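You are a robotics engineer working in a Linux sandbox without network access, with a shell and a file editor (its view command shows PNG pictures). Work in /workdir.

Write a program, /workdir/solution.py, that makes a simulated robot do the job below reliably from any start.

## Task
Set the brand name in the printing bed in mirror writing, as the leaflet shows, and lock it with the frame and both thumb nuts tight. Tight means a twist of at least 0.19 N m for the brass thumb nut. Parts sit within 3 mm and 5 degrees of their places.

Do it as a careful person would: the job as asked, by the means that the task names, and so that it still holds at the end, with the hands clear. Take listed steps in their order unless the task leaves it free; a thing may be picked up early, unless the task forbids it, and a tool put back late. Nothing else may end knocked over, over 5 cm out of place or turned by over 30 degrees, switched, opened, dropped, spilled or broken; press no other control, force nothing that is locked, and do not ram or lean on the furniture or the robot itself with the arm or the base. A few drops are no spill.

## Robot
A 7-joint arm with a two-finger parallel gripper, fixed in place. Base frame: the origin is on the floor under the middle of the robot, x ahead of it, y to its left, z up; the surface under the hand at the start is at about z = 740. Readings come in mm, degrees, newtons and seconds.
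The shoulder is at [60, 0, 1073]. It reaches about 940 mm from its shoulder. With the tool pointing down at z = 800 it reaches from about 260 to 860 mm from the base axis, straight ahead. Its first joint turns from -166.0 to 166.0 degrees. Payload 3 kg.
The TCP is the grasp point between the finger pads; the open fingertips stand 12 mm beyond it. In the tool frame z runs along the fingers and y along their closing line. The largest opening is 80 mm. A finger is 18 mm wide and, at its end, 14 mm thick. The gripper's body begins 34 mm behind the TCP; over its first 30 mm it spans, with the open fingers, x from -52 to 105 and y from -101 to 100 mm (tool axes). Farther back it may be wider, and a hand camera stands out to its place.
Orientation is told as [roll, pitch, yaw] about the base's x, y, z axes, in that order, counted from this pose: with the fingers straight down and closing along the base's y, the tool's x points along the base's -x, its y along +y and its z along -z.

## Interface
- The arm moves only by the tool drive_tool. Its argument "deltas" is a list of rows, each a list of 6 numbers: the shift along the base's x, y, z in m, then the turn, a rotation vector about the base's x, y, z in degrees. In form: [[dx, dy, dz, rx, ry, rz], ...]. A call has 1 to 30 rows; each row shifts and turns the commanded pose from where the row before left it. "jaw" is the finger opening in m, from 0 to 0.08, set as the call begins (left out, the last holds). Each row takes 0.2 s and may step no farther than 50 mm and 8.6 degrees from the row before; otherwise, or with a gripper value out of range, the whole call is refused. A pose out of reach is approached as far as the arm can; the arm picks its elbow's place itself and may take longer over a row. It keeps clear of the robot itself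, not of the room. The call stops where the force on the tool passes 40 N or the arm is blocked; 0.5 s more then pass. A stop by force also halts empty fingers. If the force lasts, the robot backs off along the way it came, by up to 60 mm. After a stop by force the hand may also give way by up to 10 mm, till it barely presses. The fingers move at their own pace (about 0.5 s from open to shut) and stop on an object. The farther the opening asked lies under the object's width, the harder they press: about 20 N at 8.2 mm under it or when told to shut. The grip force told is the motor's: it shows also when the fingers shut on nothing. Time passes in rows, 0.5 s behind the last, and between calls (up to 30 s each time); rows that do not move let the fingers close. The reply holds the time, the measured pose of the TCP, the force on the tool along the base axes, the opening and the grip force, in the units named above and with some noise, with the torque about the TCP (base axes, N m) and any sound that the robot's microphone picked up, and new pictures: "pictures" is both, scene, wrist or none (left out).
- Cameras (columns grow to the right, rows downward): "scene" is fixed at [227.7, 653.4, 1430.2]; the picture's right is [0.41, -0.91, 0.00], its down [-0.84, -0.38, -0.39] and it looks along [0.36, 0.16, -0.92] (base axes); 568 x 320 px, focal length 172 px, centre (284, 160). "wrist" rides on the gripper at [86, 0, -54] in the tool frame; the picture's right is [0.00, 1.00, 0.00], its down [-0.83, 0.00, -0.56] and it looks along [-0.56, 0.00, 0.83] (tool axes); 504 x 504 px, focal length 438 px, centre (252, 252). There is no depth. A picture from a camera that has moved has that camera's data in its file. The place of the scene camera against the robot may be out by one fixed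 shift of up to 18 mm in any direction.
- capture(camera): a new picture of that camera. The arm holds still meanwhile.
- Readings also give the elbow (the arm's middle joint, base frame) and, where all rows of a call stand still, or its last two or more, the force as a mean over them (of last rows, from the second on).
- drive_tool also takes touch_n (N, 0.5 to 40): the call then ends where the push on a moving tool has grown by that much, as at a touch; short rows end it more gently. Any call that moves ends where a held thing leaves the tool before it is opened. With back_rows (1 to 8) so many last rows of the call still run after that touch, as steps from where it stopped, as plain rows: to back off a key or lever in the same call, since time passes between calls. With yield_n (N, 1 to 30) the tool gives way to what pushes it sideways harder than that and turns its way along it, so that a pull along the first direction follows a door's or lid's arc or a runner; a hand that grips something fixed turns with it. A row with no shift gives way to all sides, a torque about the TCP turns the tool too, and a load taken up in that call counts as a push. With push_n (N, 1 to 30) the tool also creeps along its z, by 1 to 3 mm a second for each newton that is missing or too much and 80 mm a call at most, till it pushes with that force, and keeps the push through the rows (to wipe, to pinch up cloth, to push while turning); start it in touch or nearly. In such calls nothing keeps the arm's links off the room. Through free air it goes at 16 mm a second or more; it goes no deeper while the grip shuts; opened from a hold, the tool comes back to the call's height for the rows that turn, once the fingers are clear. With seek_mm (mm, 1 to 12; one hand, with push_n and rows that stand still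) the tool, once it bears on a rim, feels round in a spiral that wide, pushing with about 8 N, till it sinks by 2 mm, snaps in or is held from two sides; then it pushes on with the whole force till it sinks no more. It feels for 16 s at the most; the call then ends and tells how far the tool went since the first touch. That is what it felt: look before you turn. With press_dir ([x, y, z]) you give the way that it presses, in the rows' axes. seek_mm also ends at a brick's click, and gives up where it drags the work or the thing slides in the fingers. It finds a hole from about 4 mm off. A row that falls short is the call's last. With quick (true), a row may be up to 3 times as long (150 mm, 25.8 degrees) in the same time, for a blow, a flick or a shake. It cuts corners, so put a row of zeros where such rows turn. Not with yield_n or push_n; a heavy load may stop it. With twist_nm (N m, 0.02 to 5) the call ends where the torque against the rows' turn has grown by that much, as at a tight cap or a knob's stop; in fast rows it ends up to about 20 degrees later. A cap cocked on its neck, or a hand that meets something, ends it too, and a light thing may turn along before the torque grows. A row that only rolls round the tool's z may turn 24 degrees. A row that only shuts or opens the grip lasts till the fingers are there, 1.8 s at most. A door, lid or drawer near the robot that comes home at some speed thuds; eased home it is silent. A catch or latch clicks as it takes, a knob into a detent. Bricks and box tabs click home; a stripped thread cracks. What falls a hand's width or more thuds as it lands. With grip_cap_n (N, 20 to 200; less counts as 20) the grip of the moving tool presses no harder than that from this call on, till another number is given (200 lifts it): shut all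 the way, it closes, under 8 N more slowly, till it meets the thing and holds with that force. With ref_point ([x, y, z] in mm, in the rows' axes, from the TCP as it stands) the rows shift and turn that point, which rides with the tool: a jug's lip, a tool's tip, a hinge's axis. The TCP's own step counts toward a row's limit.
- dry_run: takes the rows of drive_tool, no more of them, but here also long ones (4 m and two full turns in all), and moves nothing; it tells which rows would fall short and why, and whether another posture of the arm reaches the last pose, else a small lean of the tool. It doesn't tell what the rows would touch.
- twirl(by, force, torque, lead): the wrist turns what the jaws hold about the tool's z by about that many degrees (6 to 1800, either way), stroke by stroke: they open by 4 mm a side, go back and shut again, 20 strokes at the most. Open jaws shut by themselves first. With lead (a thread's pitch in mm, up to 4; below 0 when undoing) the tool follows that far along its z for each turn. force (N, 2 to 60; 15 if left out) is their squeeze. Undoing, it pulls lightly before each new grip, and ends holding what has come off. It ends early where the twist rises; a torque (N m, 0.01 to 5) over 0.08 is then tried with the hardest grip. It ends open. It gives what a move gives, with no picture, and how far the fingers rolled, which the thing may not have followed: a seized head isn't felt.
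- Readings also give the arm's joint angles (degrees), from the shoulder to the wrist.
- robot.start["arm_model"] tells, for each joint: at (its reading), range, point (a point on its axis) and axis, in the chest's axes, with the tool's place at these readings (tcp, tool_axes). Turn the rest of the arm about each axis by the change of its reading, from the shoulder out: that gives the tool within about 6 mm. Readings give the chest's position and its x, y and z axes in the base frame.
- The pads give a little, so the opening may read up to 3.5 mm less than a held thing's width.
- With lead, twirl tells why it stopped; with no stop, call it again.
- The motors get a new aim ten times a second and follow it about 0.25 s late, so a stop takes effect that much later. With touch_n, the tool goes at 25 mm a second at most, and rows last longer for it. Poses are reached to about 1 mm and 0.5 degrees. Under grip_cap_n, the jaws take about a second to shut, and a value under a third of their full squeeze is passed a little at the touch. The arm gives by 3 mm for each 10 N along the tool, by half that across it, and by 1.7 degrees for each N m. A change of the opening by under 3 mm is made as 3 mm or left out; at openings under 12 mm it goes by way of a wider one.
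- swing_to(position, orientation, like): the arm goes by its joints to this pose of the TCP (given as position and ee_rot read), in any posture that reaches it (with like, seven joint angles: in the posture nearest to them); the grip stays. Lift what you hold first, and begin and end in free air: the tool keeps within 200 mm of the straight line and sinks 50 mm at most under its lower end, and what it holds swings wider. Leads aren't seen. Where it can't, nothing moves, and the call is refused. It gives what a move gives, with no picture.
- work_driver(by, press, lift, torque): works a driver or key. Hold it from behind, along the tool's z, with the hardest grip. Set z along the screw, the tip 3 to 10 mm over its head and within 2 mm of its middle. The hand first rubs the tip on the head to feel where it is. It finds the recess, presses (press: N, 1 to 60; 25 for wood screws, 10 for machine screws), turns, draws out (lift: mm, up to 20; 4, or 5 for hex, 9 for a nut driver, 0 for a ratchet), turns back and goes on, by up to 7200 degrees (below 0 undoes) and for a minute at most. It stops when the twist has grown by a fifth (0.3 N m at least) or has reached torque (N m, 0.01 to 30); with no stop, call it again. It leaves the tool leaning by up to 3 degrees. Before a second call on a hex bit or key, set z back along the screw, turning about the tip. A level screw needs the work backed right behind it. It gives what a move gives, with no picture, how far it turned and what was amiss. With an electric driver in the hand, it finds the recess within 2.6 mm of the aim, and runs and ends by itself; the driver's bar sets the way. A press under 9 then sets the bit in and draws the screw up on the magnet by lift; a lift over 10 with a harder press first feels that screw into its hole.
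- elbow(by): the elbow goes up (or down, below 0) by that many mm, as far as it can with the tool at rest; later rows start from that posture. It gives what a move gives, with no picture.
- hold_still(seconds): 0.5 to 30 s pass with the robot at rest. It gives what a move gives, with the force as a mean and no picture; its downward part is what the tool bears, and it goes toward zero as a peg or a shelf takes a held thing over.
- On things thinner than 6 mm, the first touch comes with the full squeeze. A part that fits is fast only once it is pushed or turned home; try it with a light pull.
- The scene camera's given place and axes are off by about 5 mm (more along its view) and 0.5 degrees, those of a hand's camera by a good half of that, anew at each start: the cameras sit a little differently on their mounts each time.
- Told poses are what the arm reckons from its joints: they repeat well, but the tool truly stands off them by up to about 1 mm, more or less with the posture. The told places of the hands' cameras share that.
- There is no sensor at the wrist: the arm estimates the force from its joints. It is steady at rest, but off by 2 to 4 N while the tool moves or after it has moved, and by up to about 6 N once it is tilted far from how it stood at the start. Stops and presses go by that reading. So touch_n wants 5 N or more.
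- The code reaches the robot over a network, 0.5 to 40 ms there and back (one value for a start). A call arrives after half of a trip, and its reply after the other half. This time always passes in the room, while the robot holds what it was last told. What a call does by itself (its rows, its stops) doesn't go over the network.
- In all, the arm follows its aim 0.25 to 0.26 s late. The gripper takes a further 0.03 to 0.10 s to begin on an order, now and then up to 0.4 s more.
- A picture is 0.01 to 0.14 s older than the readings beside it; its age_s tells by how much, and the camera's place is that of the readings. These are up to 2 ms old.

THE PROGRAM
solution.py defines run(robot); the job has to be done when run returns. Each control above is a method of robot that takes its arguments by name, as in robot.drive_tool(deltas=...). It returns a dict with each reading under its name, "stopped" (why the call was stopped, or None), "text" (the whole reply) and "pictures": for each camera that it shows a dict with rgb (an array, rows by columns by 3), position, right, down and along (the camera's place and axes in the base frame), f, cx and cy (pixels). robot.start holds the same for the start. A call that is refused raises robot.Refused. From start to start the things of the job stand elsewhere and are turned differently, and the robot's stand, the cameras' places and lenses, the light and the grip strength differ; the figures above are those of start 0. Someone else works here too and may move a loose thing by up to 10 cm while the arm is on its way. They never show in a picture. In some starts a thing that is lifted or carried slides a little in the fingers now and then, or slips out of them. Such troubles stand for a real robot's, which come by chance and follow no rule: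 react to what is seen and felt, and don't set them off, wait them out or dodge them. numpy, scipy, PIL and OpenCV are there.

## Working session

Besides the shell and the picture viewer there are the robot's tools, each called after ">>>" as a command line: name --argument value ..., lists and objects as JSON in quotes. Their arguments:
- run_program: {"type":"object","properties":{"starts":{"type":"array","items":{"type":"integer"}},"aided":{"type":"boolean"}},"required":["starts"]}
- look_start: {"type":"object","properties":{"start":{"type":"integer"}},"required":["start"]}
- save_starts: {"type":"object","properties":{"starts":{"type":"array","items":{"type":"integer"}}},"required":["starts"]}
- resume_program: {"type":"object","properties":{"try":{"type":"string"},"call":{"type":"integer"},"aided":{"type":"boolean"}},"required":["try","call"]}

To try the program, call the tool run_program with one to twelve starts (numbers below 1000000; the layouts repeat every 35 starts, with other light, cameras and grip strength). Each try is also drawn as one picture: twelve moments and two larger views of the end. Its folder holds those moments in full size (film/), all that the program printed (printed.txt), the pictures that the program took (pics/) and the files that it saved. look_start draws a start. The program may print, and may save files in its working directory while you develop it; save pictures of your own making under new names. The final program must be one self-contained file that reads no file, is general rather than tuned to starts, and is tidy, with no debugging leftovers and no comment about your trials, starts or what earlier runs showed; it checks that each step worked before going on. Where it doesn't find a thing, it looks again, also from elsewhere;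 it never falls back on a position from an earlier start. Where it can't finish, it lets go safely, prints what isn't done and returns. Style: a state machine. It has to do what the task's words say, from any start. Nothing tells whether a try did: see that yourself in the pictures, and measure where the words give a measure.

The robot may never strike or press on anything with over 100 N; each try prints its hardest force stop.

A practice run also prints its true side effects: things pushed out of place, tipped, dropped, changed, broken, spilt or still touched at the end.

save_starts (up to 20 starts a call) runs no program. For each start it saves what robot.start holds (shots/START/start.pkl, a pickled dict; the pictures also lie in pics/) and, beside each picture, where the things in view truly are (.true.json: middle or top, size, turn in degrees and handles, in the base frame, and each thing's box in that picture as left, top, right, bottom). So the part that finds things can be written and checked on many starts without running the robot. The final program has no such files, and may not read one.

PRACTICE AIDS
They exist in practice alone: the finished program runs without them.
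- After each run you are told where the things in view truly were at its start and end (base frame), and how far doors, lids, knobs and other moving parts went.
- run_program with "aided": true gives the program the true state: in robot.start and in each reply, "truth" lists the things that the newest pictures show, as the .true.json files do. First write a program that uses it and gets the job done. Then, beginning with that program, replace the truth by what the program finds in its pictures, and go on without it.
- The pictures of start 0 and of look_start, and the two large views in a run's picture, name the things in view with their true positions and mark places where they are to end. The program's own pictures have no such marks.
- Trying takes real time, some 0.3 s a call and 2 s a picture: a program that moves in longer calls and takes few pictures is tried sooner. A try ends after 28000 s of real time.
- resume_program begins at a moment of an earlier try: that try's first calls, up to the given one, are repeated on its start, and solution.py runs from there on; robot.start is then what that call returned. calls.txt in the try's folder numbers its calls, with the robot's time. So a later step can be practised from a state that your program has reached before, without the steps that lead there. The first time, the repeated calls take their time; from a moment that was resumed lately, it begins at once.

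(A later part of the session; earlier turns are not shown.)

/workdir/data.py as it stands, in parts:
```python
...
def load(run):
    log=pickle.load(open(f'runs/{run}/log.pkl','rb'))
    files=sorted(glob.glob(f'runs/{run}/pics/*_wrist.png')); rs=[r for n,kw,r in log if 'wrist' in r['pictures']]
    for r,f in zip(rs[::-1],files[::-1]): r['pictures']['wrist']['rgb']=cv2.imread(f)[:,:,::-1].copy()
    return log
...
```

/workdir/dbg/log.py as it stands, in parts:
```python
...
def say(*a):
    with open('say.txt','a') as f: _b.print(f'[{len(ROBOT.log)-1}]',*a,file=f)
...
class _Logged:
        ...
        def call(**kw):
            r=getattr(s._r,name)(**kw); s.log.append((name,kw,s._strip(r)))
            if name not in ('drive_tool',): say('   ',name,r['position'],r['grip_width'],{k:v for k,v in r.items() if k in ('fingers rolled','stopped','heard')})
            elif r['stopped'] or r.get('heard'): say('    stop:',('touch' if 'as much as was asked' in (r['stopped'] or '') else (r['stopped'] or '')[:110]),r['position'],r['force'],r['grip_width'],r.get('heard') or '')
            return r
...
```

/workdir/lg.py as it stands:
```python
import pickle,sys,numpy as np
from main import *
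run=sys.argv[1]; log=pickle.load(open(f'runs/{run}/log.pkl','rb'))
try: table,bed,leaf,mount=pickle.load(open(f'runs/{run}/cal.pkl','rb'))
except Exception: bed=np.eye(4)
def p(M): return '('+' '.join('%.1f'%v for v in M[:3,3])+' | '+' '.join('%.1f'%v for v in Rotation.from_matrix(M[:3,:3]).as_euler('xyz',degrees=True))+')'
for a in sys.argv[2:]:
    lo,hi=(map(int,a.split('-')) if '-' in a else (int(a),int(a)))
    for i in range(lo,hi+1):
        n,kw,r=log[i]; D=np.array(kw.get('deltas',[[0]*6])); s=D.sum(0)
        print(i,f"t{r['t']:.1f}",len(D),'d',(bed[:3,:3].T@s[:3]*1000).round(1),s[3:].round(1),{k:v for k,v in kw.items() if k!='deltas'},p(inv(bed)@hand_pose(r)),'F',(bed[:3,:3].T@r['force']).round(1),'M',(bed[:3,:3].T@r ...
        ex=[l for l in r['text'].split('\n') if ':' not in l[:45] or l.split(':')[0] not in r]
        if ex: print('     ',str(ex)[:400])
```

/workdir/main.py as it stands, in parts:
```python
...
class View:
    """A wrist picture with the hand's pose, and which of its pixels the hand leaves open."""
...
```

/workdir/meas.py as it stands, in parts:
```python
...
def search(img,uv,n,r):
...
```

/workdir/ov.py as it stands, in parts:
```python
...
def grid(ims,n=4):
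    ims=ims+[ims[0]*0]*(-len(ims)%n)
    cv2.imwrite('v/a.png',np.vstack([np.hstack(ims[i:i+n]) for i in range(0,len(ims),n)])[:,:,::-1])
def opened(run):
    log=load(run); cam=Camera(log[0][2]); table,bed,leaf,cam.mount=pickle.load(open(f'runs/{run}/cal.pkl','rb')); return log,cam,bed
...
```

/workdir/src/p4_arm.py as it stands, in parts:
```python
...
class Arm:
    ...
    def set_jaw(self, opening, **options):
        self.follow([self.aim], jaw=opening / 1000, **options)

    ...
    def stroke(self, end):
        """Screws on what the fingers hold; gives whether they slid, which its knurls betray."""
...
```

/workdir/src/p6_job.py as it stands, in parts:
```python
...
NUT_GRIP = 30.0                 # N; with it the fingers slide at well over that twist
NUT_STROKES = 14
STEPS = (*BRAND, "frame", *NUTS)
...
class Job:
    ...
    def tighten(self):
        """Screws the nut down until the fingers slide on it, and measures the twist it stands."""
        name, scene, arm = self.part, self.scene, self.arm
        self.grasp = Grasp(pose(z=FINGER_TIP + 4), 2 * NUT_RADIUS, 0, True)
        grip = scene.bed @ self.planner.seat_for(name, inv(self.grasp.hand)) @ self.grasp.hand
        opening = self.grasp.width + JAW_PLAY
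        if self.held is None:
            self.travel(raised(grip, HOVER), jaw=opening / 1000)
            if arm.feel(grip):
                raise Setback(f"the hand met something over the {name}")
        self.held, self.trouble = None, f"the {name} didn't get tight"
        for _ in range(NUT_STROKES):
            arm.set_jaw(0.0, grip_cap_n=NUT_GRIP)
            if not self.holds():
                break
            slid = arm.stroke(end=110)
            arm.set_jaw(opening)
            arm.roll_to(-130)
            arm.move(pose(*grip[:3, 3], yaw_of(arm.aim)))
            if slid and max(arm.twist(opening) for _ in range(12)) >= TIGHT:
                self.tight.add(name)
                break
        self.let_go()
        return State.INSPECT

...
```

```bash
cd /workdir; cat runs/021_start0/say.txt | cut -c1-220
```

```text
[0] TIGHTEN first nut t=403
[5]     stroke False [24.4, 24.4, 24.4, 24.4, 24.4] [-0.11, -0.1, 0.17, -0.03, 0.07] [-2.3, 3.3, 0.9] [450.8, 409.8, 787.6] 19.6
[13]     stroke False [24.1, 24.1, 24.1, 24.1, 24.1] [0.05, 0.01, 0.05, 0.14, 0.13] [-1.2, 2.1, 0.3] [451.3, 409.6, 782.1] 20.2
[21]     stroke False [24.4, 24.4, 24.4, 24.1, 24.1] [-0.13, -0.13, -0.06, 0.25, -0.07] [1.1, 1.9, 0.6] [451.4, 409.9, 783.0] 19.6
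[29]     stroke False [24.1, 24.1, 24.1, 24.1, 24.1] [-0.04, -0.03, 0.03, 0.01, -0.08] [2.8, 3.8, 1.8] [451.1, 409.6, 782.9] 20.1
[37]     stroke False [24.1, 24.1, 23.9, 23.9, 23.9] [-0.08, -0.08, 0.07, 0.0, -0.03] [-0.8, 3.8, -1.5] [450.9, 409.5, 783.3] 20.2
[45]     stroke False [23.9, 23.9, 23.9, 23.9, 23.9] [-0.01, 0.01, 0.12, 0.09, 0.01] [-1.9, 0.8, 0.9] [451.0, 409.6, 782.8] 19.5
[53]     stroke False [23.7, 23.7, 23.7, 23.7, 23.7] [-0.07, -0.09, 0.05, 0.0, 0.08] [2.3, 1.5, 0.7] [451.4, 409.4, 783.3] 20.1
[61]     stroke False [23.7, 23.7, 23.7, 23.7, 23.7] [0.21, 0.2, -0.23, 0.05, 0.09] [1.0, 0.5, -0.1] [451.2, 409.6, 782.7] 20.1
[69]     stroke False [23.7, 23.7, 23.7, 23.7, 23.7] [0.09, 0.11, 0.08, -0.12, -0.05] [1.5, 3.6, 0.7] [451.0, 409.5, 783.2] 20.2
[77]     stroke True [23.7, 23.7, 24.4, 24.6, 23.9] [-0.12, -0.12, 0.1, -0.01, -0.04] [-1.0, -0.9, 1.8] [450.8, 409.6, 783.2] 20.0
[116]     twist 0.20 0.27 -0.06 0.08 -0.01 0.02 0.06 0.11 0.06 0.02 0.04 -0.11 20.3
[119] INSPECT first nut t=538
[120]     seated first nut ok (-0.1 -0.0 0.4 | 0.0 0.0 -60.0) m0.94
[120] LOCATE second nut t=543
[121]     grasp (0.0 0.0 14.0 | 0.0 0.0 20.0) (25.0, 0, True) at (253.0 34.7 -0.1 | 0.0 0.0 45.1)
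[121] PICK second nut t=546
[126]     held (0.7 0.1 -13.7 | 0.1 -0.6 -20.0) change (0.7 0.1 0.2 | -0.1 -0.5 -0.0) m0.94 s1.00
[126]     width 24.1 force 19.4 [-2.5, 3.4, 0.7]
[126] SET second nut t=556
[127]     held (1.3 0.0 -14.1 | 0.0 -0.6 -20.0) change (0.6 -0.0 -0.4 | -0.1 0.1 0.0) m0.85 s1.00
[127]     bed change (0.4 0.4 0.0 | 0.0 0.0 0.1) m1.00 s0.21
[135]     stop: touch [267.3, 593.0, 787.2] [-0.7, 1.6, 1.4] 23.9 
[135] TIGHTEN second nut t=567
[140]     stroke False [23.9, 23.9, 23.9, 23.9, 23.9] [0.09, 0.1, 0.04, 0.09, 0.13] [-4.3, 8.5, -4.1] [266.1, 593.3, 786.8] 19.6
[148]     stroke False [24.6, 24.6, 24.6, 24.6, 24.6] [-0.01, -0.02, 0.05, -0.07, -0.05] [-3.8, 6.0, -0.4] [267.4, 593.8, 782.9] 20.0
[156]     stroke False [24.4, 24.4, 24.4, 24.4, 24.4] [0.03, 0.03, 0.0, -0.04, -0.06] [1.8, 5.0, -1.2] [267.5, 593.9, 783.3] 20.1
[164]     stroke False [23.9, 23.9, 23.9, 23.9, 23.9] [0.03, 0.03, 0.03, 0.04, 0.05] [0.9, 4.1, 0.3] [267.2, 593.7, 783.1] 20.0
[172]     stroke False [24.1, 24.1, 23.9, 23.9, 23.9] [0.01, 0.0, -0.04, 0.02, -0.05] [0.0, 2.8, -0.6] [267.3, 593.7, 783.3] 20.1
[180]     stroke False [24.4, 24.4, 23.9, 23.9, 23.9] [-0.06, -0.09, -0.1, 0.01, -0.03] [-3.5, 1.4, 0.4] [266.8, 593.5, 783.1] 19.6
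[188]     stroke False [24.1, 24.1, 24.1, 24.1, 24.1] [0.02, 0.01, 0.19, 0.21, -0.06] [-2.5, 3.0, 0.8] [266.8, 593.6, 783.4] 19.7
[196]     stroke False [24.4, 24.4, 24.4, 24.4, 24.4] [0.02, 0.01, 0.05, 0.01, -0.03] [-0.5, 4.3, 1.1] [267.1, 593.7, 783.3] 20.3
[204]     stroke False [24.4, 24.4, 24.4, 24.4, 24.4] [-0.07, -0.07, -0.05, 0.04, -0.12] [-1.0, 7.6, -1.4] [267.2, 593.9, 783.6] 19.8
[212]     stroke True [23.7, 23.7, 24.4, 23.9, 24.4] [-0.04, -0.05, 0.05, 0.05, 0.23] [-2.8, 3.5, 0.3] [266.1, 593.2, 782.7] 20.2
[251]     twist 0.18 0.12 0.13 0.09 -0.01 0.03 0.15 0.20 0.06 0.05 0.05 0.13 20.2
[254] INSPECT second nut t=698
[255]     seated second nut ok (-0.1 0.1 0.2 | 0.0 0.0 -140.0) m0.80
[255] WITHDRAW second nut t=704
```

```bash
cd /workdir && python3 - <<'EOF'
p='src/p6_job.py'; s=open(p).read()
s=s.replace('''        for _ in range(NUT_STROKES):
            arm.set_jaw(0.0, grip_cap_n=NUT_GRIP)''','''        slides = 0
        for _ in range(NUT_STROKES):
            arm.set_jaw(0.0, grip_cap_n=NUT_GRIP)''')
s=s.replace("slid = arm.stroke(end=110)","slides += arm.stroke(end=110)")
s=s.replace("if slid and max(","if slides >= 3 and max(")
s=s.replace("NUT_STROKES = 14","NUT_STROKES = 18")
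open(p,'w').write(s)
EOF
for s in 19 27 32; do echo == $s; grep -v -E "^\[[0-9]+\]     (bed change|width)" runs/017_start$s/say.txt | cut -c1-190 | head -70 | tail -52; done
```

```text
== 19
[24]     loose ['T', 'A', 'C', 'L', 'M', 'I', 'R', 'O', 'first nut', 'second nut', 'frame']
[24] LOCATE M t=63
[26]     grasp (0.0 0.0 27.0 | 0.0 -10.0 180.0) (36.0, 0, False) at (-381.5 -118.8 -0.1 | 0.0 0.0 -43.9)
[26] PICK M t=76
[31]     held (-3.3 0.3 -26.9 | -0.2 -9.5 -179.9) change (0.3 0.2 0.6 | 0.2 -0.4 0.0) m0.49 s1.00
[31] SHIFT M t=90
[32]     held (-3.3 0.2 -27.0 | -0.1 -9.5 179.9) change (0.1 -0.0 -0.1 | -0.1 0.0 -0.2) m0.49 s1.00
[34]     stop: touch [538.2, 558.8, 768.0] [-3.5, -1.5, -0.1] 35.5 
[37] LOCATE M t=102
[38]     grasp (0.0 0.0 27.0 | 0.0 0.0 180.0) (36.0, 0, True) at (-359.9 -119.5 -0.1 | 0.0 0.0 -30.0)
[38] PICK M t=105
[43]     held (0.7 0.4 -26.6 | -0.3 0.4 -179.8) change (0.5 0.2 -0.0 | 0.3 -0.4 0.2) m0.54 s0.81
[43] SET M t=114
[44]     held (0.6 0.4 -26.6 | -0.5 0.4 -179.7) change (-0.1 -0.0 0.0 | 0.2 0.0 0.1) m0.56 s0.81
[47]     stop: touch [658.6, 124.6, 788.1] [-2.5, -1.1, 0.4] 35.5 
[47]     jiggle
[49]     stop: touch [658.2, 124.6, 778.8] [-2.5, 0.9, 0.6] 35.5 
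[52] INSPECT M t=131
[53]     seated M ok (0.5 0.9 -0.0 | 0.0 0.0 0.2) m0.92
[53] LOCATE A t=135
[54]     grasp (0.0 0.0 27.0 | 0.0 0.0 180.0) (36.0, 0, True) at (-222.5 -90.3 -0.1 | 0.0 0.0 -105.8)
[54] PICK A t=138
[59]     held (0.4 0.1 -25.8 | 0.0 0.6 179.5) change (0.2 0.1 0.3 | -0.0 -0.7 -0.5) m0.60 s0.90
[59] SET A t=149
[60]     held (0.2 0.3 -25.7 | -0.3 0.8 179.8) change (-0.2 0.1 0.1 | 0.3 -0.1 0.3) m0.58 s0.87
[63]     stop: touch [658.3, 154.0, 778.8] [-1.9, -1.0, 0.4] 35.5 
[66] INSPECT A t=161
[67]     seated A ok (-0.2 0.5 -0.0 | 0.0 0.0 -0.2) m0.97
[67] LOCATE R t=165
[68]     grasp (0.0 0.0 27.0 | 0.0 0.0 -90.0) (22.9, 0, False) at (157.4 176.2 0.0 | 0.0 0.0 178.5)
[68] PICK R t=168
[73]     stop: stopped in row 5: the held thing left the tool; the commanded pose is now the measured one [835.6, 43.3, 823.2] [0.1, -0.6, -1.8] 0.0 
[73]   !! Setback the part 'R' wasn't lifted
[73] RECOVER R t=177
[76] INSPECT R t=180
[77] LOCATE R t=184
[81] SURVEY R t=203
[92]     loose ['T', 'C', 'L', 'I', 'O', 'first nut', 'second nut', 'frame']
[92] LOCATE R t=236
[92] SURVEY R t=236
[102]     loose ['T', 'C', 'L', 'I', 'O', 'first nut', 'second nut', 'frame']
[102] LOCATE R t=268
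[102] SURVEY R t=268
[112]     loose ['T', 'C', 'L', 'I', 'O', 'first nut', 'second nut', 'frame']
[112] LOCATE R t=300
[112] SURVEY R t=300
[122]     loose ['T', 'C', 'L', 'I', 'O', 'first nut', 'second nut', 'frame']
[122] LOCATE R t=332
[122] SURVEY R t=332
[132]     loose ['T', 'C', 'L', 'I', 'O', 'first nut', 'second nut', 'frame']
[132] GIVE_UP R t=364
[132] WITHDRAW R t=364
== 27
[0] FIND_BED  t=0
[3] FIND_LEAFLET  t=6
[4] CALIBRATE  t=9
[10]     stop: touch [708.5, 92.5, 774.2] [-0.1, 0.3, 1.5] 0.0 
[14]     table 740.2 mount (-1.1 3.1 -6.3 | 0.2 -0.1 0.0) leaflet True
[14] SURVEY  t=32
[23]     loose ['M', 'R', 'A', 'L', 'T', 'C', 'I', 'O', 'first nut', 'second nut', 'frame']
[23] LOCATE M t=58
[24]     grasp (0.0 0.0 27.0 | 0.0 0.0 180.0) (36.0, 0, True) at (17.2 -86.9 -0.1 | 0.0 0.0 77.9)
[24] PICK M t=64
[29]     held (0.9 -0.6 -26.4 | 0.2 0.4 180.0) change (0.4 -0.5 0.1 | -0.2 -0.5 -0.0) m0.55 s1.00
[29] SET M t=78
[30]     held (0.9 -0.3 -30.4 | -0.0 0.7 -179.8) change (-0.2 0.1 -4.0 | 0.3 -0.3 0.3) m0.59 s1.00
[38]     stop: touch [707.8, 124.1, 782.6] [0.2, -0.8, 0.1] 35.1 
[41] INSPECT M t=93
[42]     seated M ok (0.5 0.2 -0.0 | 0.0 0.0 0.1) m0.92
[42] LOCATE A t=97
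[43]     grasp (0.0 0.0 27.0 | 0.0 0.0 180.0) (36.0, 0, True) at (-84.0 -99.2 -0.1 | 0.0 0.0 82.7)
[43] PICK A t=99
[48]     held (0.6 -0.5 -26.3 | 0.3 1.1 -180.0) change (0.4 -0.4 0.2 | -0.3 -0.8 0.0) m0.62 s1.00
[48] SET A t=112
[49]     stop: stopped in row 11: the held thing left the tool; the commanded pose is now the measured one [687.9, 181.3, 821.1] [0.2, -0.1, -0.9] 0.0 
[49]   !! Setback the arm was stopped on its way
[49] RECOVER A t=115
[52] INSPECT A t=118
[53] LOCATE A t=123
[57] SURVEY A t=140
[67]     loose ['R', 'L', 'T', 'C', 'I', 'O', 'first nut', 'second nut', 'frame']
[67] LOCATE A t=169
[67] SURVEY A t=169
[76]     loose ['R', 'L', 'T', 'C', 'I', 'O', 'first nut', 'second nut', 'frame']
[76] LOCATE A t=198
[76] SURVEY A t=198
[85]     loose ['R', 'L', 'T', 'C', 'I', 'O', 'first nut', 'second nut', 'frame']
[85] LOCATE A t=226
[85] SURVEY A t=226
[94]     loose ['R', 'L', 'T', 'C', 'I', 'O', 'first nut', 'second nut', 'frame']
[94] LOCATE A t=255
[94] SURVEY A t=255
[103]     loose ['R', 'L', 'T', 'C', 'I', 'O', 'first nut', 'second nut', 'frame']
[103] GIVE_UP A t=283
[103] WITHDRAW A t=283
== 32
[0] FIND_BED  t=0
[2] FIND_LEAFLET  t=4
[3] CALIBRATE  t=8
[9]     stop: touch [470.5, 460.3, 774.3] [-0.3, -0.3, 1.9] 0.0 
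[13]     table 740.3 mount (2.5 -2.6 3.9 | 0.0 0.0 -0.2) leaflet True
[13] SURVEY  t=32
[23]     loose ['T', 'A', 'C', 'L', 'R', 'O', 'M', 'I', 'first nut', 'second nut', 'frame']
[23] LOCATE M t=61
[24]     grasp (0.0 0.0 27.0 | 0.0 0.0 0.0) (36.0, 0, True) at (-269.4 -70.4 -0.1 | 0.0 0.0 166.4)
[24] PICK M t=69
[29]     stop: stopped in row 5: the held thing left the tool; the commanded pose is now the measured one [154.3, 675.7, 822.9] [-0.6, -0.1, 1.7] 0.0 
[29]   !! Setback the part 'M' wasn't lifted
[29] RECOVER M t=79
[32] INSPECT M t=82
[33] LOCATE M t=86
[34]     grasp (0.0 0.0 27.0 | 0.0 0.0 0.0) (36.0, 0, True) at (-269.1 -70.8 -0.1 | 0.0 0.0 166.6)
[34] PICK M t=89
[39]     held (-0.3 0.1 -26.3 | -0.3 -0.5 0.4) change (-0.3 0.3 0.3 | -0.3 -0.4 0.4) m0.55 s0.78
[39] SET M t=100
[40]     stop: stopped in row 23: the held thing left the tool; the commanded pose is now the measured one [420.5, 501.0, 821.8] [-0.8, 0.8, 1.0] 0.0 
[40]   !! Setback the arm was stopped on its way
[40] RECOVER M t=105
[43] INSPECT M t=108
[44] LOCATE M t=112
[48] SURVEY M t=129
[59]     loose ['T', 'A', 'C', 'L', 'R', 'O', 'I', 'first nut', 'second nut', 'frame']
[59] LOCATE M t=162
[59] SURVEY M t=162
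[69]     loose ['T', 'A', 'C', 'L', 'R', 'O', 'I', 'first nut', 'second nut', 'frame']
[69] LOCATE M t=194
[69] SURVEY M t=194
[79]     loose ['T', 'A', 'C', 'L', 'R', 'O', 'I', 'first nut', 'second nut', 'frame']
[79] LOCATE M t=225
[79] SURVEY M t=225
[89]     loose ['T', 'A', 'C', 'L', 'R', 'O', 'I', 'first nut', 'second nut', 'frame']
[89] GIVE_UP M t=257
[89] WITHDRAW M t=257
```

```bash
cd /workdir && for s in 0 4 6 8 9 19 22 27 30 32 33 34; do echo == $s; python3 - <<EOF
import re
st=''
for l in open('runs/017_start$s/say.txt'):
    m=re.match(r'\[(\d+)\] ([A-Z_]+ .*)',l)
    if m: st=m.group(2)
    m=re.search(r'change \(([-\d.]+) ([-\d.]+) ([-\d.]+) \| ([-\d.]+) ([-\d.]+) ([-\d.]+)\)',l)
    if m and 'held' in l:
        v=[abs(float(x)) for x in m.groups()]
        if max(v[:3])>1.8 or max(v[3:])>2.5: print(st,l.strip()[:150])
    if '!!' in l or 'left the tool' in l: print(st,l.strip()[:110])
EOF
done 2>&1 | awk '!seen[substr($0,index($0,"]"))]++ || /^==/' | head -80
```

```text
== 0
== 4
SET A t=136 [56]     stop: stopped in row 8: the held thing left the tool; the commanded pose is now the measured one [274
SET A t=136 [56]   !! Setback the arm was stopped on its way
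PICK A t=146 [65]   !! Setback the part 'A' wasn't gripped
SET O t=408 [192]     held (0.4 0.2 -30.4 | 0.0 -1.1 0.3) change (-0.1 -0.0 -4.0 | 0.2 -0.5 0.2) m0.61 s1.00
SHIFT frame t=470 [227]   !! Setback there is no free place for the part 'frame'
== 6
SHIFT frame t=380 [176]   !! Setback the part 'frame' wasn't put down
SHIFT frame t=423 [195]     held (5.4 118.5 -8.4 | -31.2 -0.3 88.5) change (-0.8 -0.2 0.1 | 0.7 -6.4 -0.8) m0.50 s0.27
PICK frame t=444 [202]   !! Setback the part 'frame' isn't where it was
== 8
LOCATE C t=227 [112]   !! Setback the part 'C' can't be reached
== 9
== 19
PICK R t=168 [73]     stop: stopped in row 5: the held thing left the tool; the commanded pose is now the measured one [835
PICK R t=168 [73]   !! Setback the part 'R' wasn't lifted
== 22
LOCATE T t=287 [140]   !! Setback the part 'T' can't be reached
== 27
SET M t=78 [30]     held (0.9 -0.3 -30.4 | -0.0 0.7 -179.8) change (-0.2 0.1 -4.0 | 0.3 -0.3 0.3) m0.59 s1.00
SET A t=112 [49]     stop: stopped in row 11: the held thing left the tool; the commanded pose is now the measured one [68
== 30
PICK frame t=352 [172]   !! Setback the hand met something over the part 'frame'
PICK frame t=423 [206]     held (13.7 -0.8 -13.5 | -1.7 0.4 0.0) change (-2.1 -0.4 1.0 | -1.7 0.3 0.0) m0.81 s0.55
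== 32
PICK M t=69 [29]     stop: stopped in row 5: the held thing left the tool; the commanded pose is now the measured one [154
PICK M t=69 [29]   !! Setback the part 'M' wasn't lifted
SET M t=100 [40]     stop: stopped in row 23: the held thing left the tool; the commanded pose is now the measured one [42
== 33
PICK C t=272 [132]   !! Setback the part 'C' wasn't gripped
== 34
SET M t=82 [31]     stop: stopped in row 6: the held thing left the tool; the commanded pose is now the measured one [156
PICK M t=92 [37]   !! Setback the part 'M' isn't where it was
SET C t=323 [137]     stop: stopped in row 15: the held thing left the tool; the commanded pose is now the measured one [2
```

```bash
cd /workdir && ls runs/017_start19/pics | tr '\n' ' ' | cut -c1-900; cat sheet.py; cat data.py; cat ov.py
```

```text
000_scene.json 000_scene.png 000_wrist.json 000_wrist.png 002_wrist.json 002_wrist.png 003_wrist.json 003_wrist.png 005_wrist.json 005_wrist.png 006_wrist.json 006_wrist.png 008_wrist.json 008_wrist.png 009_wrist.json 009_wrist.png 016_wrist.json 016_wrist.png 019_wrist.json 019_wrist.png 020_wrist.json 020_wrist.png 022_wrist.json 022_wrist.png 023_wrist.json 023_wrist.png 025_wrist.json 025_wrist.png 026_wrist.json 026_wrist.png 028_wrist.json 028_wrist.png 029_wrist.json 029_wrist.png 030_wrist.json 030_wrist.png 032_wrist.json 032_wrist.png 033_wrist.json 033_wrist.png 034_wrist.json 034_wrist.png 036_wrist.json 036_wrist.png 038_wrist.json 038_wrist.png 044_wrist.json 044_wrist.png 045_wrist.json 045_wrist.png 053_wrist.json 053_wrist.png 054_wrist.json 054_wrist.png 059_wrist.json 059_wrist.png 061_wrist.json 061_wrist.png 072_wrist.json 072_wrist.png 074_wrist.json 074_wrist.png 0
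import pickle,cv2,numpy as np,sys
def load(s): return pickle.load(open(f'shots/{s}/start.pkl','rb'))
for k in range(4):
    ims=[load(s)['pictures']['scene']['rgb'] for s in range(9*k,min(35,9*k+9))]
    while len(ims)<9: ims.append(ims[0]*0)
    ims=[i.copy() for i in ims]
    for j,i in enumerate(ims): cv2.putText(i,str(9*k+j),(5,20),0,.7,(255,0,0),2)
    cv2.imwrite(f'v/scene{k}.png',np.vstack([np.hstack(ims[3*r:3*r+3]) for r in range(3)])[:,:,::-1])
    ims=[load(s)['pictures']['wrist']['rgb'] for s in range(9*k,min(35,9*k+9))]
    while len(ims)<9: ims.append(ims[0]*0)
    ims=[i.copy() for i in ims]
    for j,i in enumerate(ims): cv2.putText(i,str(9*k+j),(5,20),0,.7,(255,0,0),2)
    cv2.imwrite(f'v/wrist{k}.png',np.vstack([np.hstack(ims[3*r:3*r+3]) for r in range(3)])[:,:,::-1])
from main import *
import pickle,glob,os,re
def load(run):
    log=pickle.load(open(f'runs/{run}/log.pkl','rb'))
    files=sorted(glob.glob(f'runs/{run}/pics/*_wrist.png')); rs=[r for n,kw,r in log if 'wrist' in r['pictures']]
    for r,f in zip(rs[::-1],files[::-1]): r['pictures']['wrist']['rgb']=cv2.imread(f)[:,:,::-1].copy()
    return log
def truths(log):
    T=[]
    for n,kw,r in log:
        for t in r.get('truth',[]):
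            if not any(u['name']==t['name'] and u['centre']==t['centre'] for u in T): T.append(t)
    return T
SURVEYS=sorted(os.path.basename(p) for p in glob.glob('runs/01[01]_start*'))
def survey(run):
    fn=f'v/{run}.pkl'
    log=load(run); cam=Camera(log[0][2])
    pics=[r for n,kw,r in log[1:] if 'wrist' in r['pictures']]
    V=[View(r,cam) for r in pics]
    if os.path.exists(fn): bed,leaf,cam.mount=pickle.load(open(fn,'rb'))
    else:
        bed=find_bed(V[-17],740.,BED); leaf=find_leaflet(V[-16],bed)
        touch=[r for n,kw,r in log if 'touch_n' in kw][0]; 
        bed=calibrate(V[-15:-12],bed,4).pose; bed[2,3]=touch['position'][2]-34
        bed=calibrate(V[-15:-10],bed,0).pose
        pickle.dump((bed,leaf,cam.mount),open(fn,'wb'))
    class R: start=log[0][2]
    return dict(views=V[-10:],all=V,bed=bed,leaflet=leaf,table=bed[2,3],truth=truths(log),arm=Arm(R),camera=cam)
def scene_of(d):
    sc=Scene(d['table']); sc.bed=d['bed']; sc.leaflet=d['leaflet']; best={}; nuts=[]
    for v in d['views']:
        for l,f in find_blocks(v,sc.table):
            if l not in best or f.matched>best[l].matched: best[l]=f
        for f in find_nuts(v,sc.table):
            if all(apart(f.pose,n)>10 for n in nuts): nuts.append(f.pose)
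    sc.loose={l:f.pose for l,f in best.items()}; sc.loose.update(zip(NUTS,nuts)); sc.loose['frame']=find_frame(d['views'],sc.table).pose
    for v in d['views']+d['all'][-15:-12]: sc.carve(v)
    return sc
from data import *
import sys
def draw(view,items,scale=2,crop=None):
    im=cv2.resize(np.clip(view.rgb,0,255).astype(np.uint8),None,fx=scale,fy=scale,interpolation=cv2.INTER_CUBIC)
    for shape,P,c in items:
        _,px,_,_,_=projected_edges(view,shape,inv(view.eye)@P,view.whole)
        for u in px: cv2.circle(im,tuple(int(v) for v in (u+0.5)*scale),1,c,-1)
    if crop: im=im[crop[1]*scale:crop[3]*scale,crop[0]*scale:crop[2]*scale]
    return im[::-1,::-1].copy()
def grid(ims,n=4):
    ims=ims+[ims[0]*0]*(-len(ims)%n)
    cv2.imwrite('v/a.png',np.vstack([np.hstack(ims[i:i+n]) for i in range(0,len(ims),n)])[:,:,::-1])
def opened(run):
    log=load(run); cam=Camera(log[0][2]); table,bed,leaf,cam.mount=pickle.load(open(f'runs/{run}/cal.pkl','rb')); return log,cam,bed
def helds(run):
    out={}; part=None
    for l in open(f'runs/{run}/say.txt'):
        m=re.match(r'\[(\d+)\] [A-Z_]+ (.*) t=',l)
        if m: part=m[2]
        m=re.match(r'\[(\d+)\] +held \(([^)]*)\)',l)
        if m: v=[float(x) for x in m[2].replace('|','').split()]; out[int(m[1])]=(part,pose(*v[:3],*v[:2:-1]))
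    return out
if __name__=='__main__':
    run=sys.argv[1]; log,cam,bed=opened(run); H=helds(run); ims=[]
    for i in map(int,sys.argv[2:]):
        v=View(log[i][2],cam)
        ims.append(draw(v,[(SHAPES[H[i][0]],v.hand@H[i][1],(0,255,255))],2,(120,230,384,504)) if i in H and H[i][0]!='frame' else cv2.resize(draw(v,[(SHAPES[H[i][0]],v.hand@H[i][1],(0,255,255))] if i in H else [],2),(528,548),interpolation=cv2.INTER_AREA)); cv2.putText(ims[-1],str(i),(5,20),0,.7,(255,0,0),2)
    grid(ims,3)
```

```bash
cd /workdir && cat > pv.py <<'EOF'
# pv.py RUN:call[,call..] ... : plain wrist pictures
from ov import *
ims=[]
for a in sys.argv[1:]:
    run,calls=a.split(':'); log,cam,bed=opened(run)
    for i in map(int,calls.split(',')):
        im=log[i][2]['pictures']['wrist']['rgb'][::-1,::-1].copy(); cv2.putText(im,f'{run[-7:]}:{i}',(5,20),0,.7,(255,0,0),2); ims.append(im)
grid(ims,3)
EOF
grep -n -A14 "SET C t=323" runs/017_start34/say.txt | cut -c1-170; python3 pv.py 017_start19:78,79 017_start27:54,55 017_start32:44,45,46 017_start34:141,142
```

```text
92:[136] SET C t=323
93-[137]     stop: stopped in row 15: the held thing left the tool; the commanded pose is now the measured one [262.6, 456.4, 820.3] [-1.6, 1.4, 1.2] 0.0 
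94-[137]   !! Setback the arm was stopped on its way
95-[137] RECOVER C t=326
96-[140] INSPECT C t=329
97-[141] LOCATE C t=334
98-[145] SURVEY C t=352
99-[157]     loose ['T', 'O', 'first nut', 'second nut', 'frame']
100-[157] LOCATE C t=386
101-[157] SURVEY C t=386
102-[168]     loose ['T', 'O', 'first nut', 'second nut', 'frame']
103-[168] LOCATE C t=422
104-[168] SURVEY C t=422
105-[179]     loose ['T', 'O', 'first nut', 'second nut', 'frame']
106-[179] LOCATE C t=457
```

View /workdir/v/a.png

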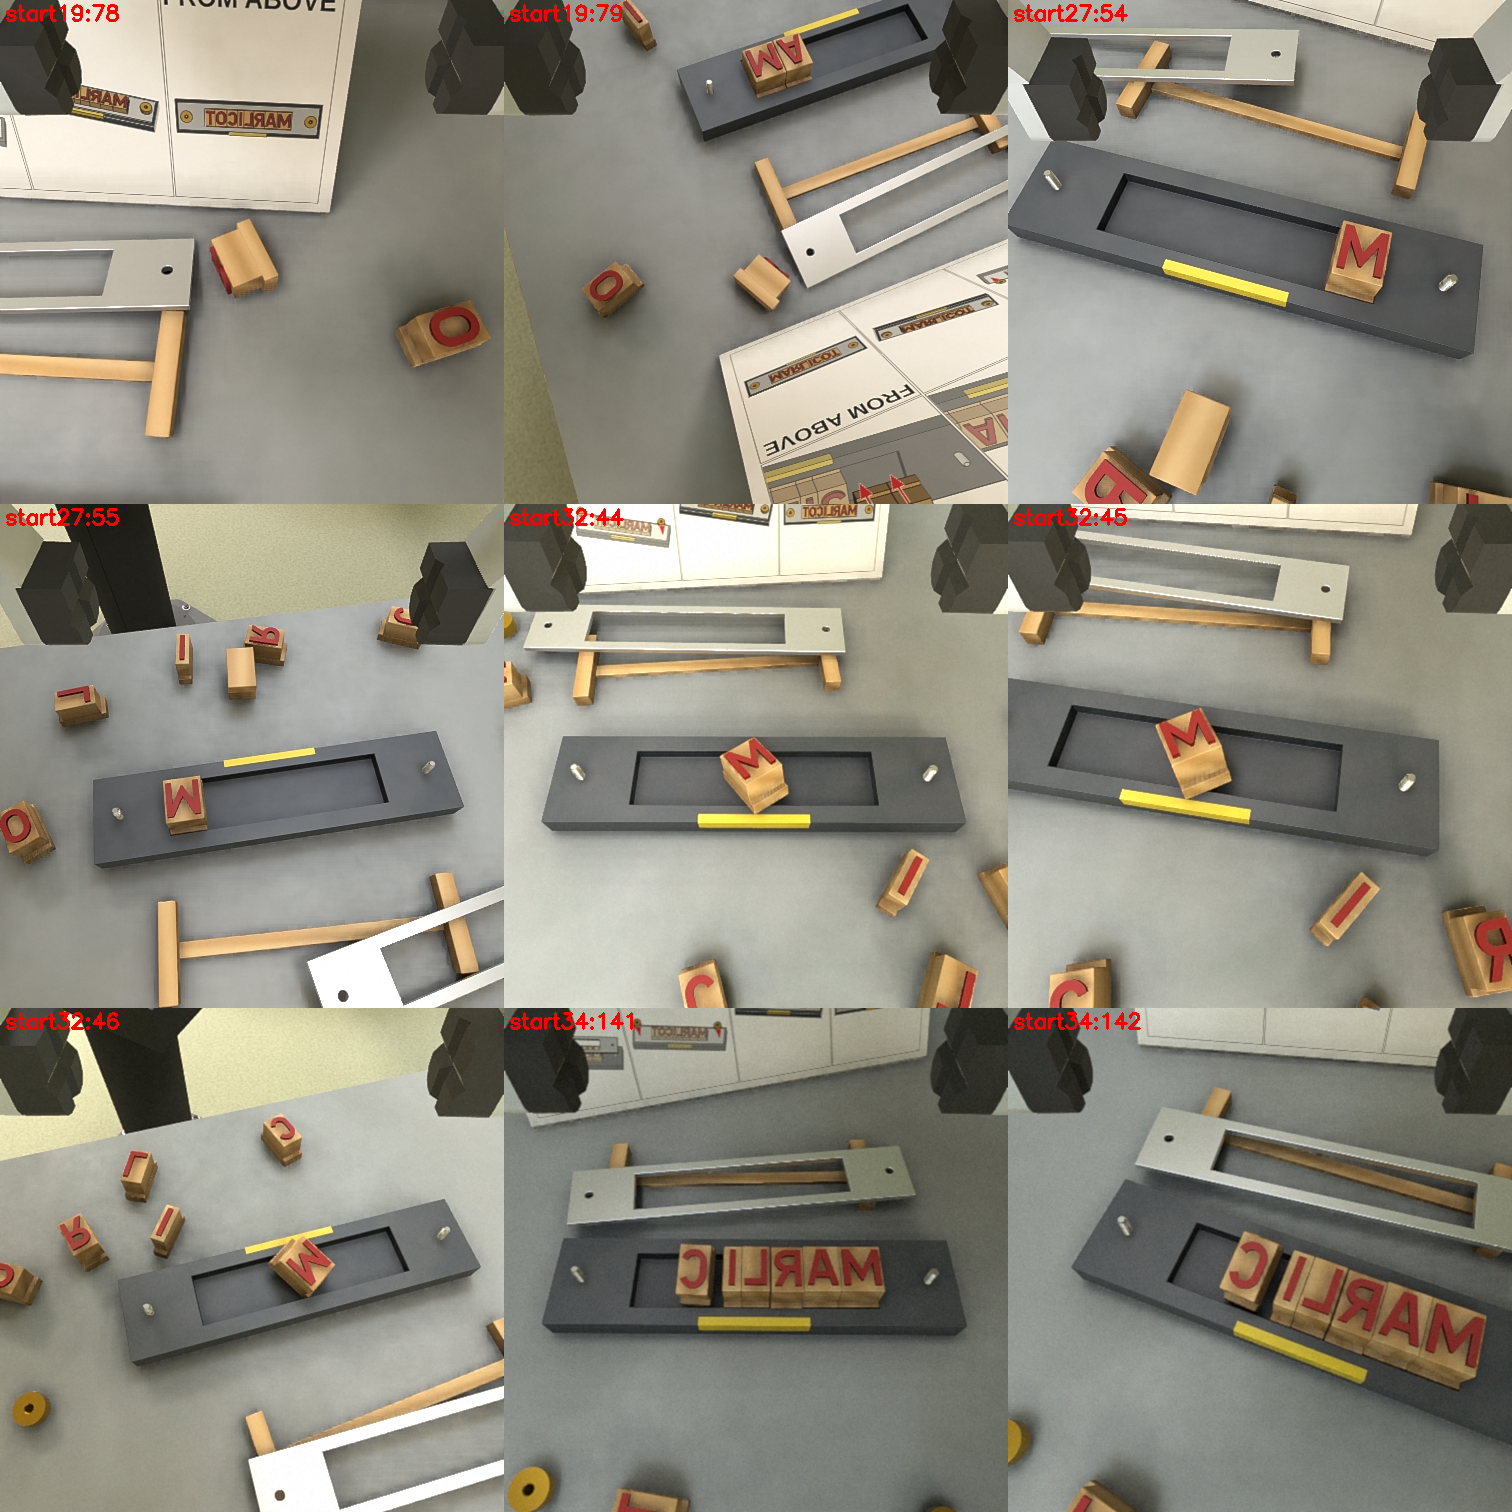

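```bash
cd /workdir
for s in 4 6 33; do echo == $s; grep -v -E "^\[[0-9]+\]     (bed change|width|seated)" runs/017_start$s/say.txt | cut -c1-170 | awk '/LOCATE (frame|C) /{f=1} f' | { if [ $s = 33 ]; then head -24; else awk '/LOCATE frame/{g=1} g' | head -34; fi; }; done; grep -n "stop: stopped" runs/017_start33/say.txt | head -3 | cut -c1-250
```

```text
== 4
[221] LOCATE frame t=458
[222]     grasp (-119.1 5.2 15.4 | 0.0 -20.0 -90.0) (53.8, 7, False) at (-3.0 125.0 14.1 | 29.4 -0.1 179.5)
[222] PICK frame t=460
[227]     held (1.5 119.1 -9.3 | 18.3 -0.2 90.0) change (0.3 -0.0 -0.5 | 0.2 -1.8 -0.0) m0.78 s0.28
[227] SHIFT frame t=470
[227]   !! Setback there is no free place for the part 'frame'
[227] RECOVER frame t=470
[229] SHIFT frame t=476
[229]   !! Setback there is no free place for the part 'frame'
[229] RECOVER frame t=476
[231] SHIFT frame t=481
[231]   !! Setback there is no free place for the part 'frame'
[231] RECOVER frame t=481
[233] SHIFT frame t=486
[233]   !! Setback there is no free place for the part 'frame'
[233] RECOVER frame t=486
[235] SHIFT frame t=492
[235]   !! Setback there is no free place for the part 'frame'
[235] RECOVER frame t=492
[237] SHIFT frame t=497
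[237]   !! Setback there is no free place for the part 'frame'
[237] RECOVER frame t=497
[239] SHIFT frame t=502
[239]   !! Setback there is no free place for the part 'frame'
[239] RECOVER frame t=502
[241] SHIFT frame t=507
[241]   !! Setback there is no free place for the part 'frame'
[241] RECOVER frame t=507
[243] SHIFT frame t=512
[243]   !! Setback there is no free place for the part 'frame'
[243] RECOVER frame t=512
[245] SHIFT frame t=517
[245]   !! Setback there is no free place for the part 'frame'
[245] RECOVER frame t=517
== 6
[167] LOCATE frame t=367
[168]     grasp (-119.1 -5.2 15.4 | 0.0 20.0 -90.0) (53.8, 7, False) at (-149.9 109.9 8.8 | -17.5 0.3 172.4)
[168] PICK frame t=370
[173]     held (2.2 118.6 -9.9 | -21.3 0.1 89.7) change (0.9 -0.5 0.1 | -0.1 -1.3 -0.3) m0.65 s0.27
[173] SHIFT frame t=380
[174]     held (3.4 118.6 -10.8 | -22.4 0.4 89.4) change (0.3 0.1 -0.4 | -0.3 -1.1 -0.3) m0.77 s0.27
[176]     stop: touch [689.2, 291.2, 760.4] [-0.8, 0.1, 1.2] 53.5 
[176]   !! Setback the part 'frame' wasn't put down
[176] RECOVER frame t=388
[178] SHIFT frame t=391
[179]     held (3.2 118.6 -11.0 | -22.2 0.6 89.3) change (-0.3 -0.0 0.1 | -0.1 0.2 -0.1) m0.78 s0.27
[181]     stop: touch [690.0, 290.4, 759.2] [-2.7, -0.6, 0.9] 53.5 
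[181]   !! Setback the part 'frame' wasn't put down
[181] RECOVER frame t=398
[183] SHIFT frame t=402
[184]     held (3.7 118.6 -11.0 | -23.0 0.6 89.2) change (0.0 0.0 -0.1 | -0.0 -0.9 -0.2) m0.77 s0.27
[186]     stop: touch [690.5, 291.2, 758.6] [-1.4, -0.8, 1.5] 53.5 
[186]   !! Setback the part 'frame' wasn't put down
[186] RECOVER frame t=409
[188] SHIFT frame t=413
[189]     held (3.5 118.7 -10.3 | -24.8 0.4 89.3) change (-0.3 0.0 0.3 | 0.1 -1.8 0.1) m0.73 s0.28
[191]     stop: touch [690.3, 291.4, 761.5] [-0.5, -0.8, 0.4] 53.5 
[191]   !! Setback the part 'frame' wasn't put down
[191] RECOVER frame t=419
[193] SHIFT frame t=423
[195]     held (5.4 118.5 -8.4 | -31.2 -0.3 88.5) change (-0.8 -0.2 0.1 | 0.7 -6.4 -0.8) m0.50 s0.27
[197]     stop: touch [685.5, 528.7, 755.2] [3.6, 0.6, 0.6] 53.5 
[200] LOCATE frame t=438
[201]     grasp (119.1 2.4 14.4 | -0.0 10.0 90.0) (53.8, 7, False) at (-159.6 78.0 6.1 | 8.8 -0.6 2.0)
[201] PICK frame t=444
[202]   !! Setback the part 'frame' isn't where it was
[202] RECOVER frame t=447
[205] INSPECT frame t=450
[206] LOCATE frame t=453
== 33
[124] LOCATE C t=253
[128]     grasp (0.0 0.0 27.0 | 0.0 -20.0 -90.0) (21.9, 0, False) at (-337.3 111.6 -0.2 | 0.0 0.0 -115.4)
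[128] PICK C t=272
[132]   !! Setback the part 'C' wasn't gripped
[132] RECOVER C t=282
[135] INSPECT C t=288
[136] LOCATE C t=292
[137]   !! Setback the part 'C' can't be reached
[137] RECOVER C t=295
[140] INSPECT C t=298
[141] LOCATE C t=301
[142]   !! Setback the part 'C' can't be reached
[142] RECOVER C t=305
[145] INSPECT C t=307
[146] LOCATE C t=311
[147]   !! Setback the part 'C' can't be reached
[147] RECOVER C t=314
[150] INSPECT C t=317
[151] LOCATE C t=321
[152]   !! Setback the part 'C' can't be reached
[152] RECOVER C t=324
[155] INSPECT C t=327
[156] LOCATE C t=330
[157]   !! Setback the part 'C' can't be reached
4:[10]     stop: stopped in row 5: the force on the tool passed its limit at 40 N (the readings are from after the stop); the c [435.2, 425.2, 774.8] [-0.6, 0.7, 0.5] 0.0 
```

```bash
cd /workdir && python3 - <<'EOF'
from ov import *
for run,a,b in (('017_start8',108,113),('017_start22',136,141),('017_start33',122,140),('017_start4',219,228),('017_start6',168,180)):
    log=load(run); print(run,[i for i in range(a,b) if 'wrist' in log[i][2]['pictures']])
EOF
```

```text
017_start8 [111, 112]
017_start22 [139, 140]
017_start33 [124, 125, 126, 128, 129, 136, 137]
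017_start4 [221, 222, 223, 227]
017_start6 [168, 169, 173, 174, 179]
```

```bash
cd /workdir && python3 pv.py 017_start8:112 017_start22:140 017_start33:125,128,129,136 017_start4:222 017_start6:168,174; python3 lg.py 017_start33 8-11;  python3 lg.py 017_start33 129-133
```

```text
8 t23.6 9 d [  63.7    3.7 -181.6] [ 7.   7.2 -0.1] {'jaw': 0.0} (106.6 0.2 79.3 | 0.0 0.0 -179.7) F [-0.1  1.4  0.5] M [-0.21  0.1   0.12] w 0.0  
9 t26.0 9 d [  0.2  -0.  -35.2] [ 0.  0. -0.] {'touch_n': 7.0} (107.4 0.9 44.2 | 0.0 0.0 -179.7) F [-0.3  0.1  1. ] M [ 0.02 -0.04  0.21] w 0.0  
10 t27.4 6 d [ -0.2  -0.4 -20.1] [ 0.  0. -0.] {'touch_n': 5.0} (106.8 -0.2 34.0 | 0.0 0.0 -179.7) F [-0.9  0.1  0.5] M [-0.06 -0.11  0.1 ] w 0.0 STOP 
11 t29.1 6 d [-47.    0.2  66. ] [ 0.   0.  -0.1] {} (59.4 0.0 100.2 | 0.0 0.0 -179.7) F [-0.4 -0.4  1.2] M [-0.11 -0.03  0.07] w 0.0  
129 t276.6 19 d [ 92.7  91.8 -74.4] [-0.   0.1 99.1] {'jaw': 0.0339, 'pictures': 'wrist'} (-315.0 100.4 92.6 | -0.2 -20.3 154.5) F [-0.1 -0.7  0.7] M [ 0.08 -0.04  0.06] w 34.3  
130 t277.4 1 d [-4.4  0.7 -9.4] [-0.2  0.   1. ] {} (-319.3 101.6 83.8 | -0.4 -19.9 155.5) F [ 0.1 -0.9  2.9] M [ 0.01 -0.11  0.22] w 34.3  
131 t281.1 16 d [-18.9   8.6 -56.7] [-0.   0.2  0.1] {'touch_n': 7.0} (-338.9 109.5 26.9 | 0.2 -19.7 155.4) F [ 0.4 -0.7  3. ] M [ 0.05 -0.05  0.19] w 34.3  
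132 t282.1 1 d [0. 0. 0.] [0. 0. 0.] {'jaw': 0.0} (-338.9 109.5 27.1 | 0.2 -19.7 155.4) F [ 0.3 -0.8  2.8] M [ 0.1  -0.08  0.19] w 0.0  
133 t283.0 2 d [0. 0. 0.] [0. 0. 0.] {} (-338.9 109.5 27.1 | 0.2 -19.7 155.4) F [ 0.4 -1.   2.7] M [ 0.12 -0.06  0.21] w 0.0  
```

View /workdir/v/a.png

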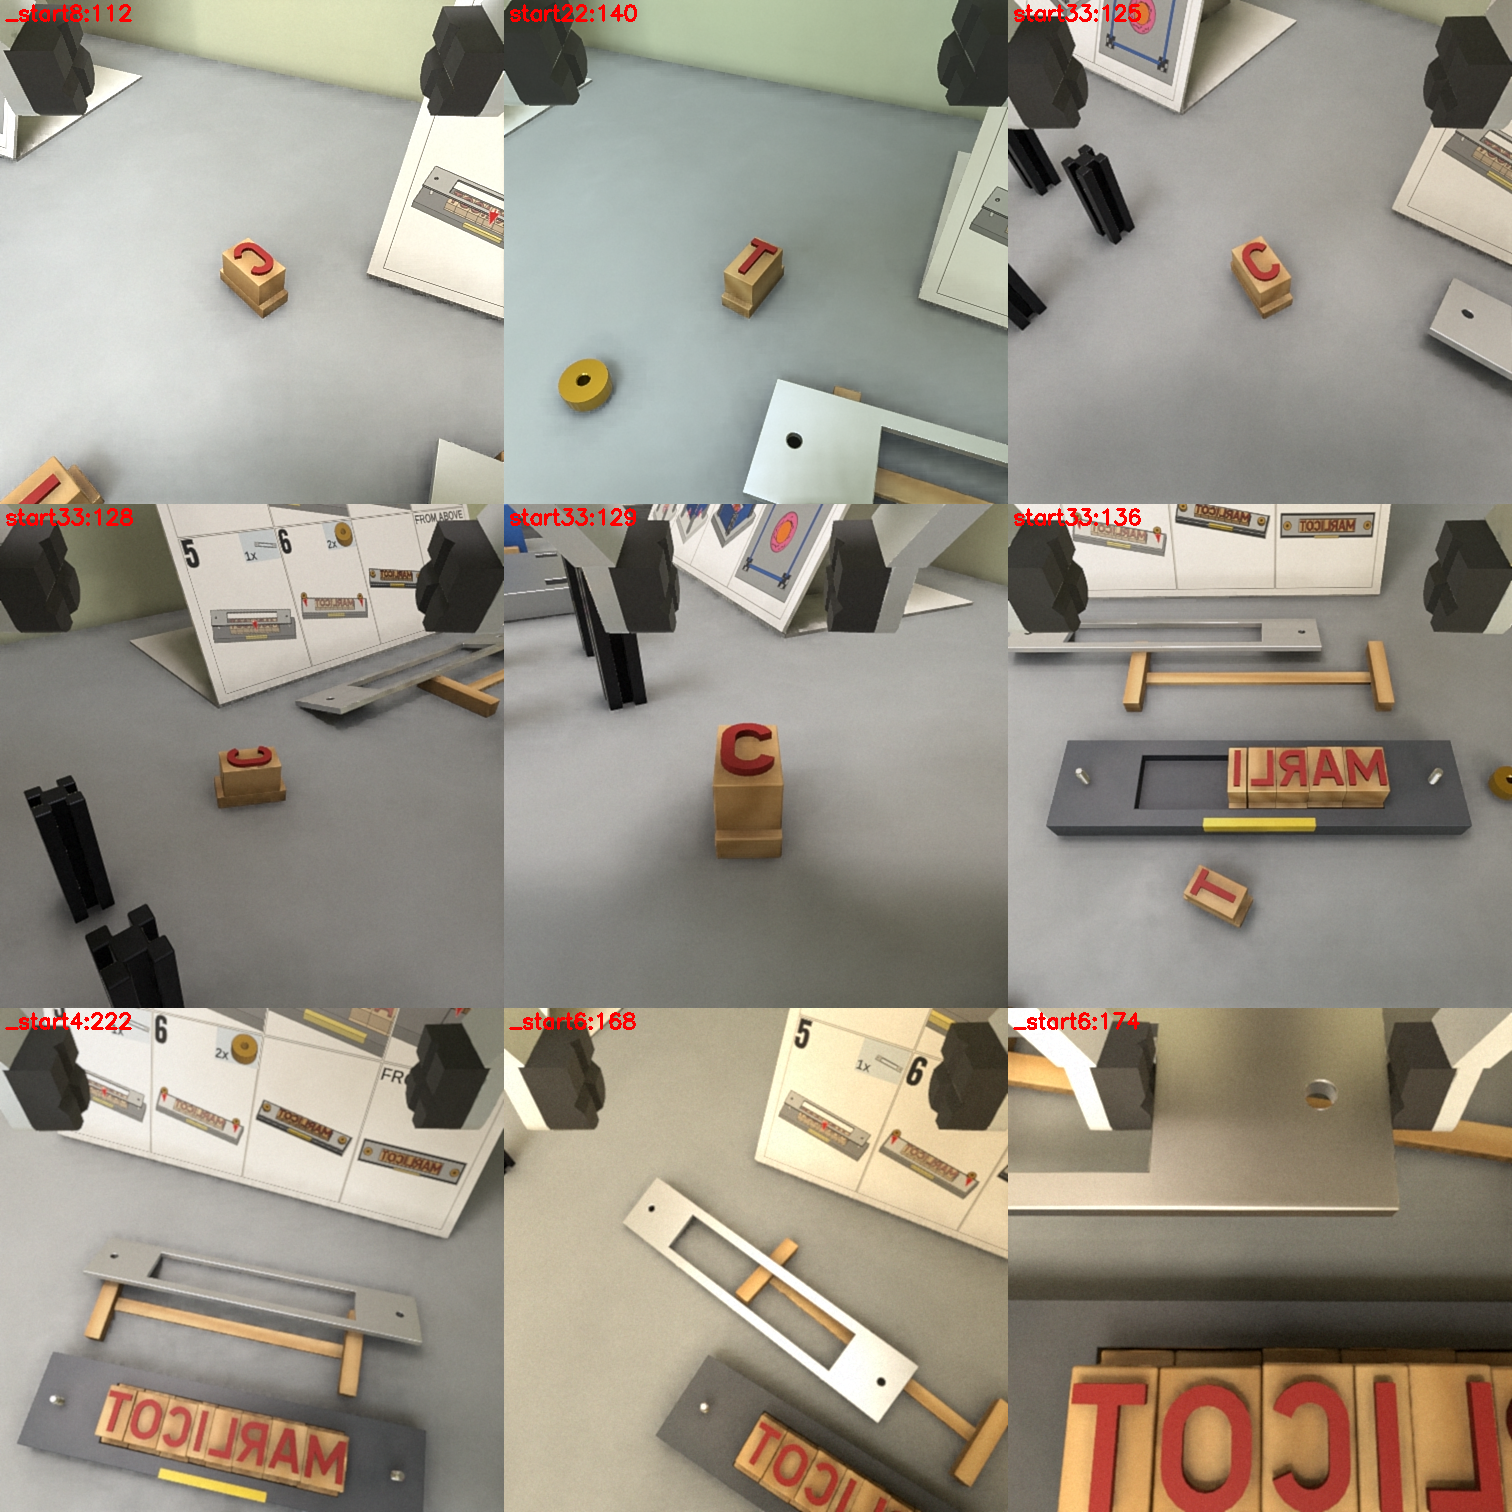

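```bash
cd /workdir
cp -r src src_v2 && python3 - <<'EOF'
from ov import *
ims=[]
for run,calls in (('017_start19',(78,79)),('017_start27',(55,)),('017_start32',(45,)),('017_start34',(142,)),('017_start6',(168,)),('017_start22',(140,)),('017_start33',(136,))):
    log,cam,bed=opened(run)
    for i in calls:
        v=View(log[i][2],cam)
        sh=np.log(v.rgb+10); rg,gb=sh[...,0]-sh[...,1],sh[...,1]-sh[...,2]
        rg-=np.median(rg); gb-=np.median(gb)
        warm=(rg+gb>0.25)&(rg>0.07); red=warm&(rg>gb+0.3)
        im=(v.rgb*0.5).astype(np.uint8); im[warm]=(255,200,0); im[red]=(255,0,0)
        ims.append(im[::-1,::-1].copy())
grid(ims,4)
EOF
```

```text
(no output)
```

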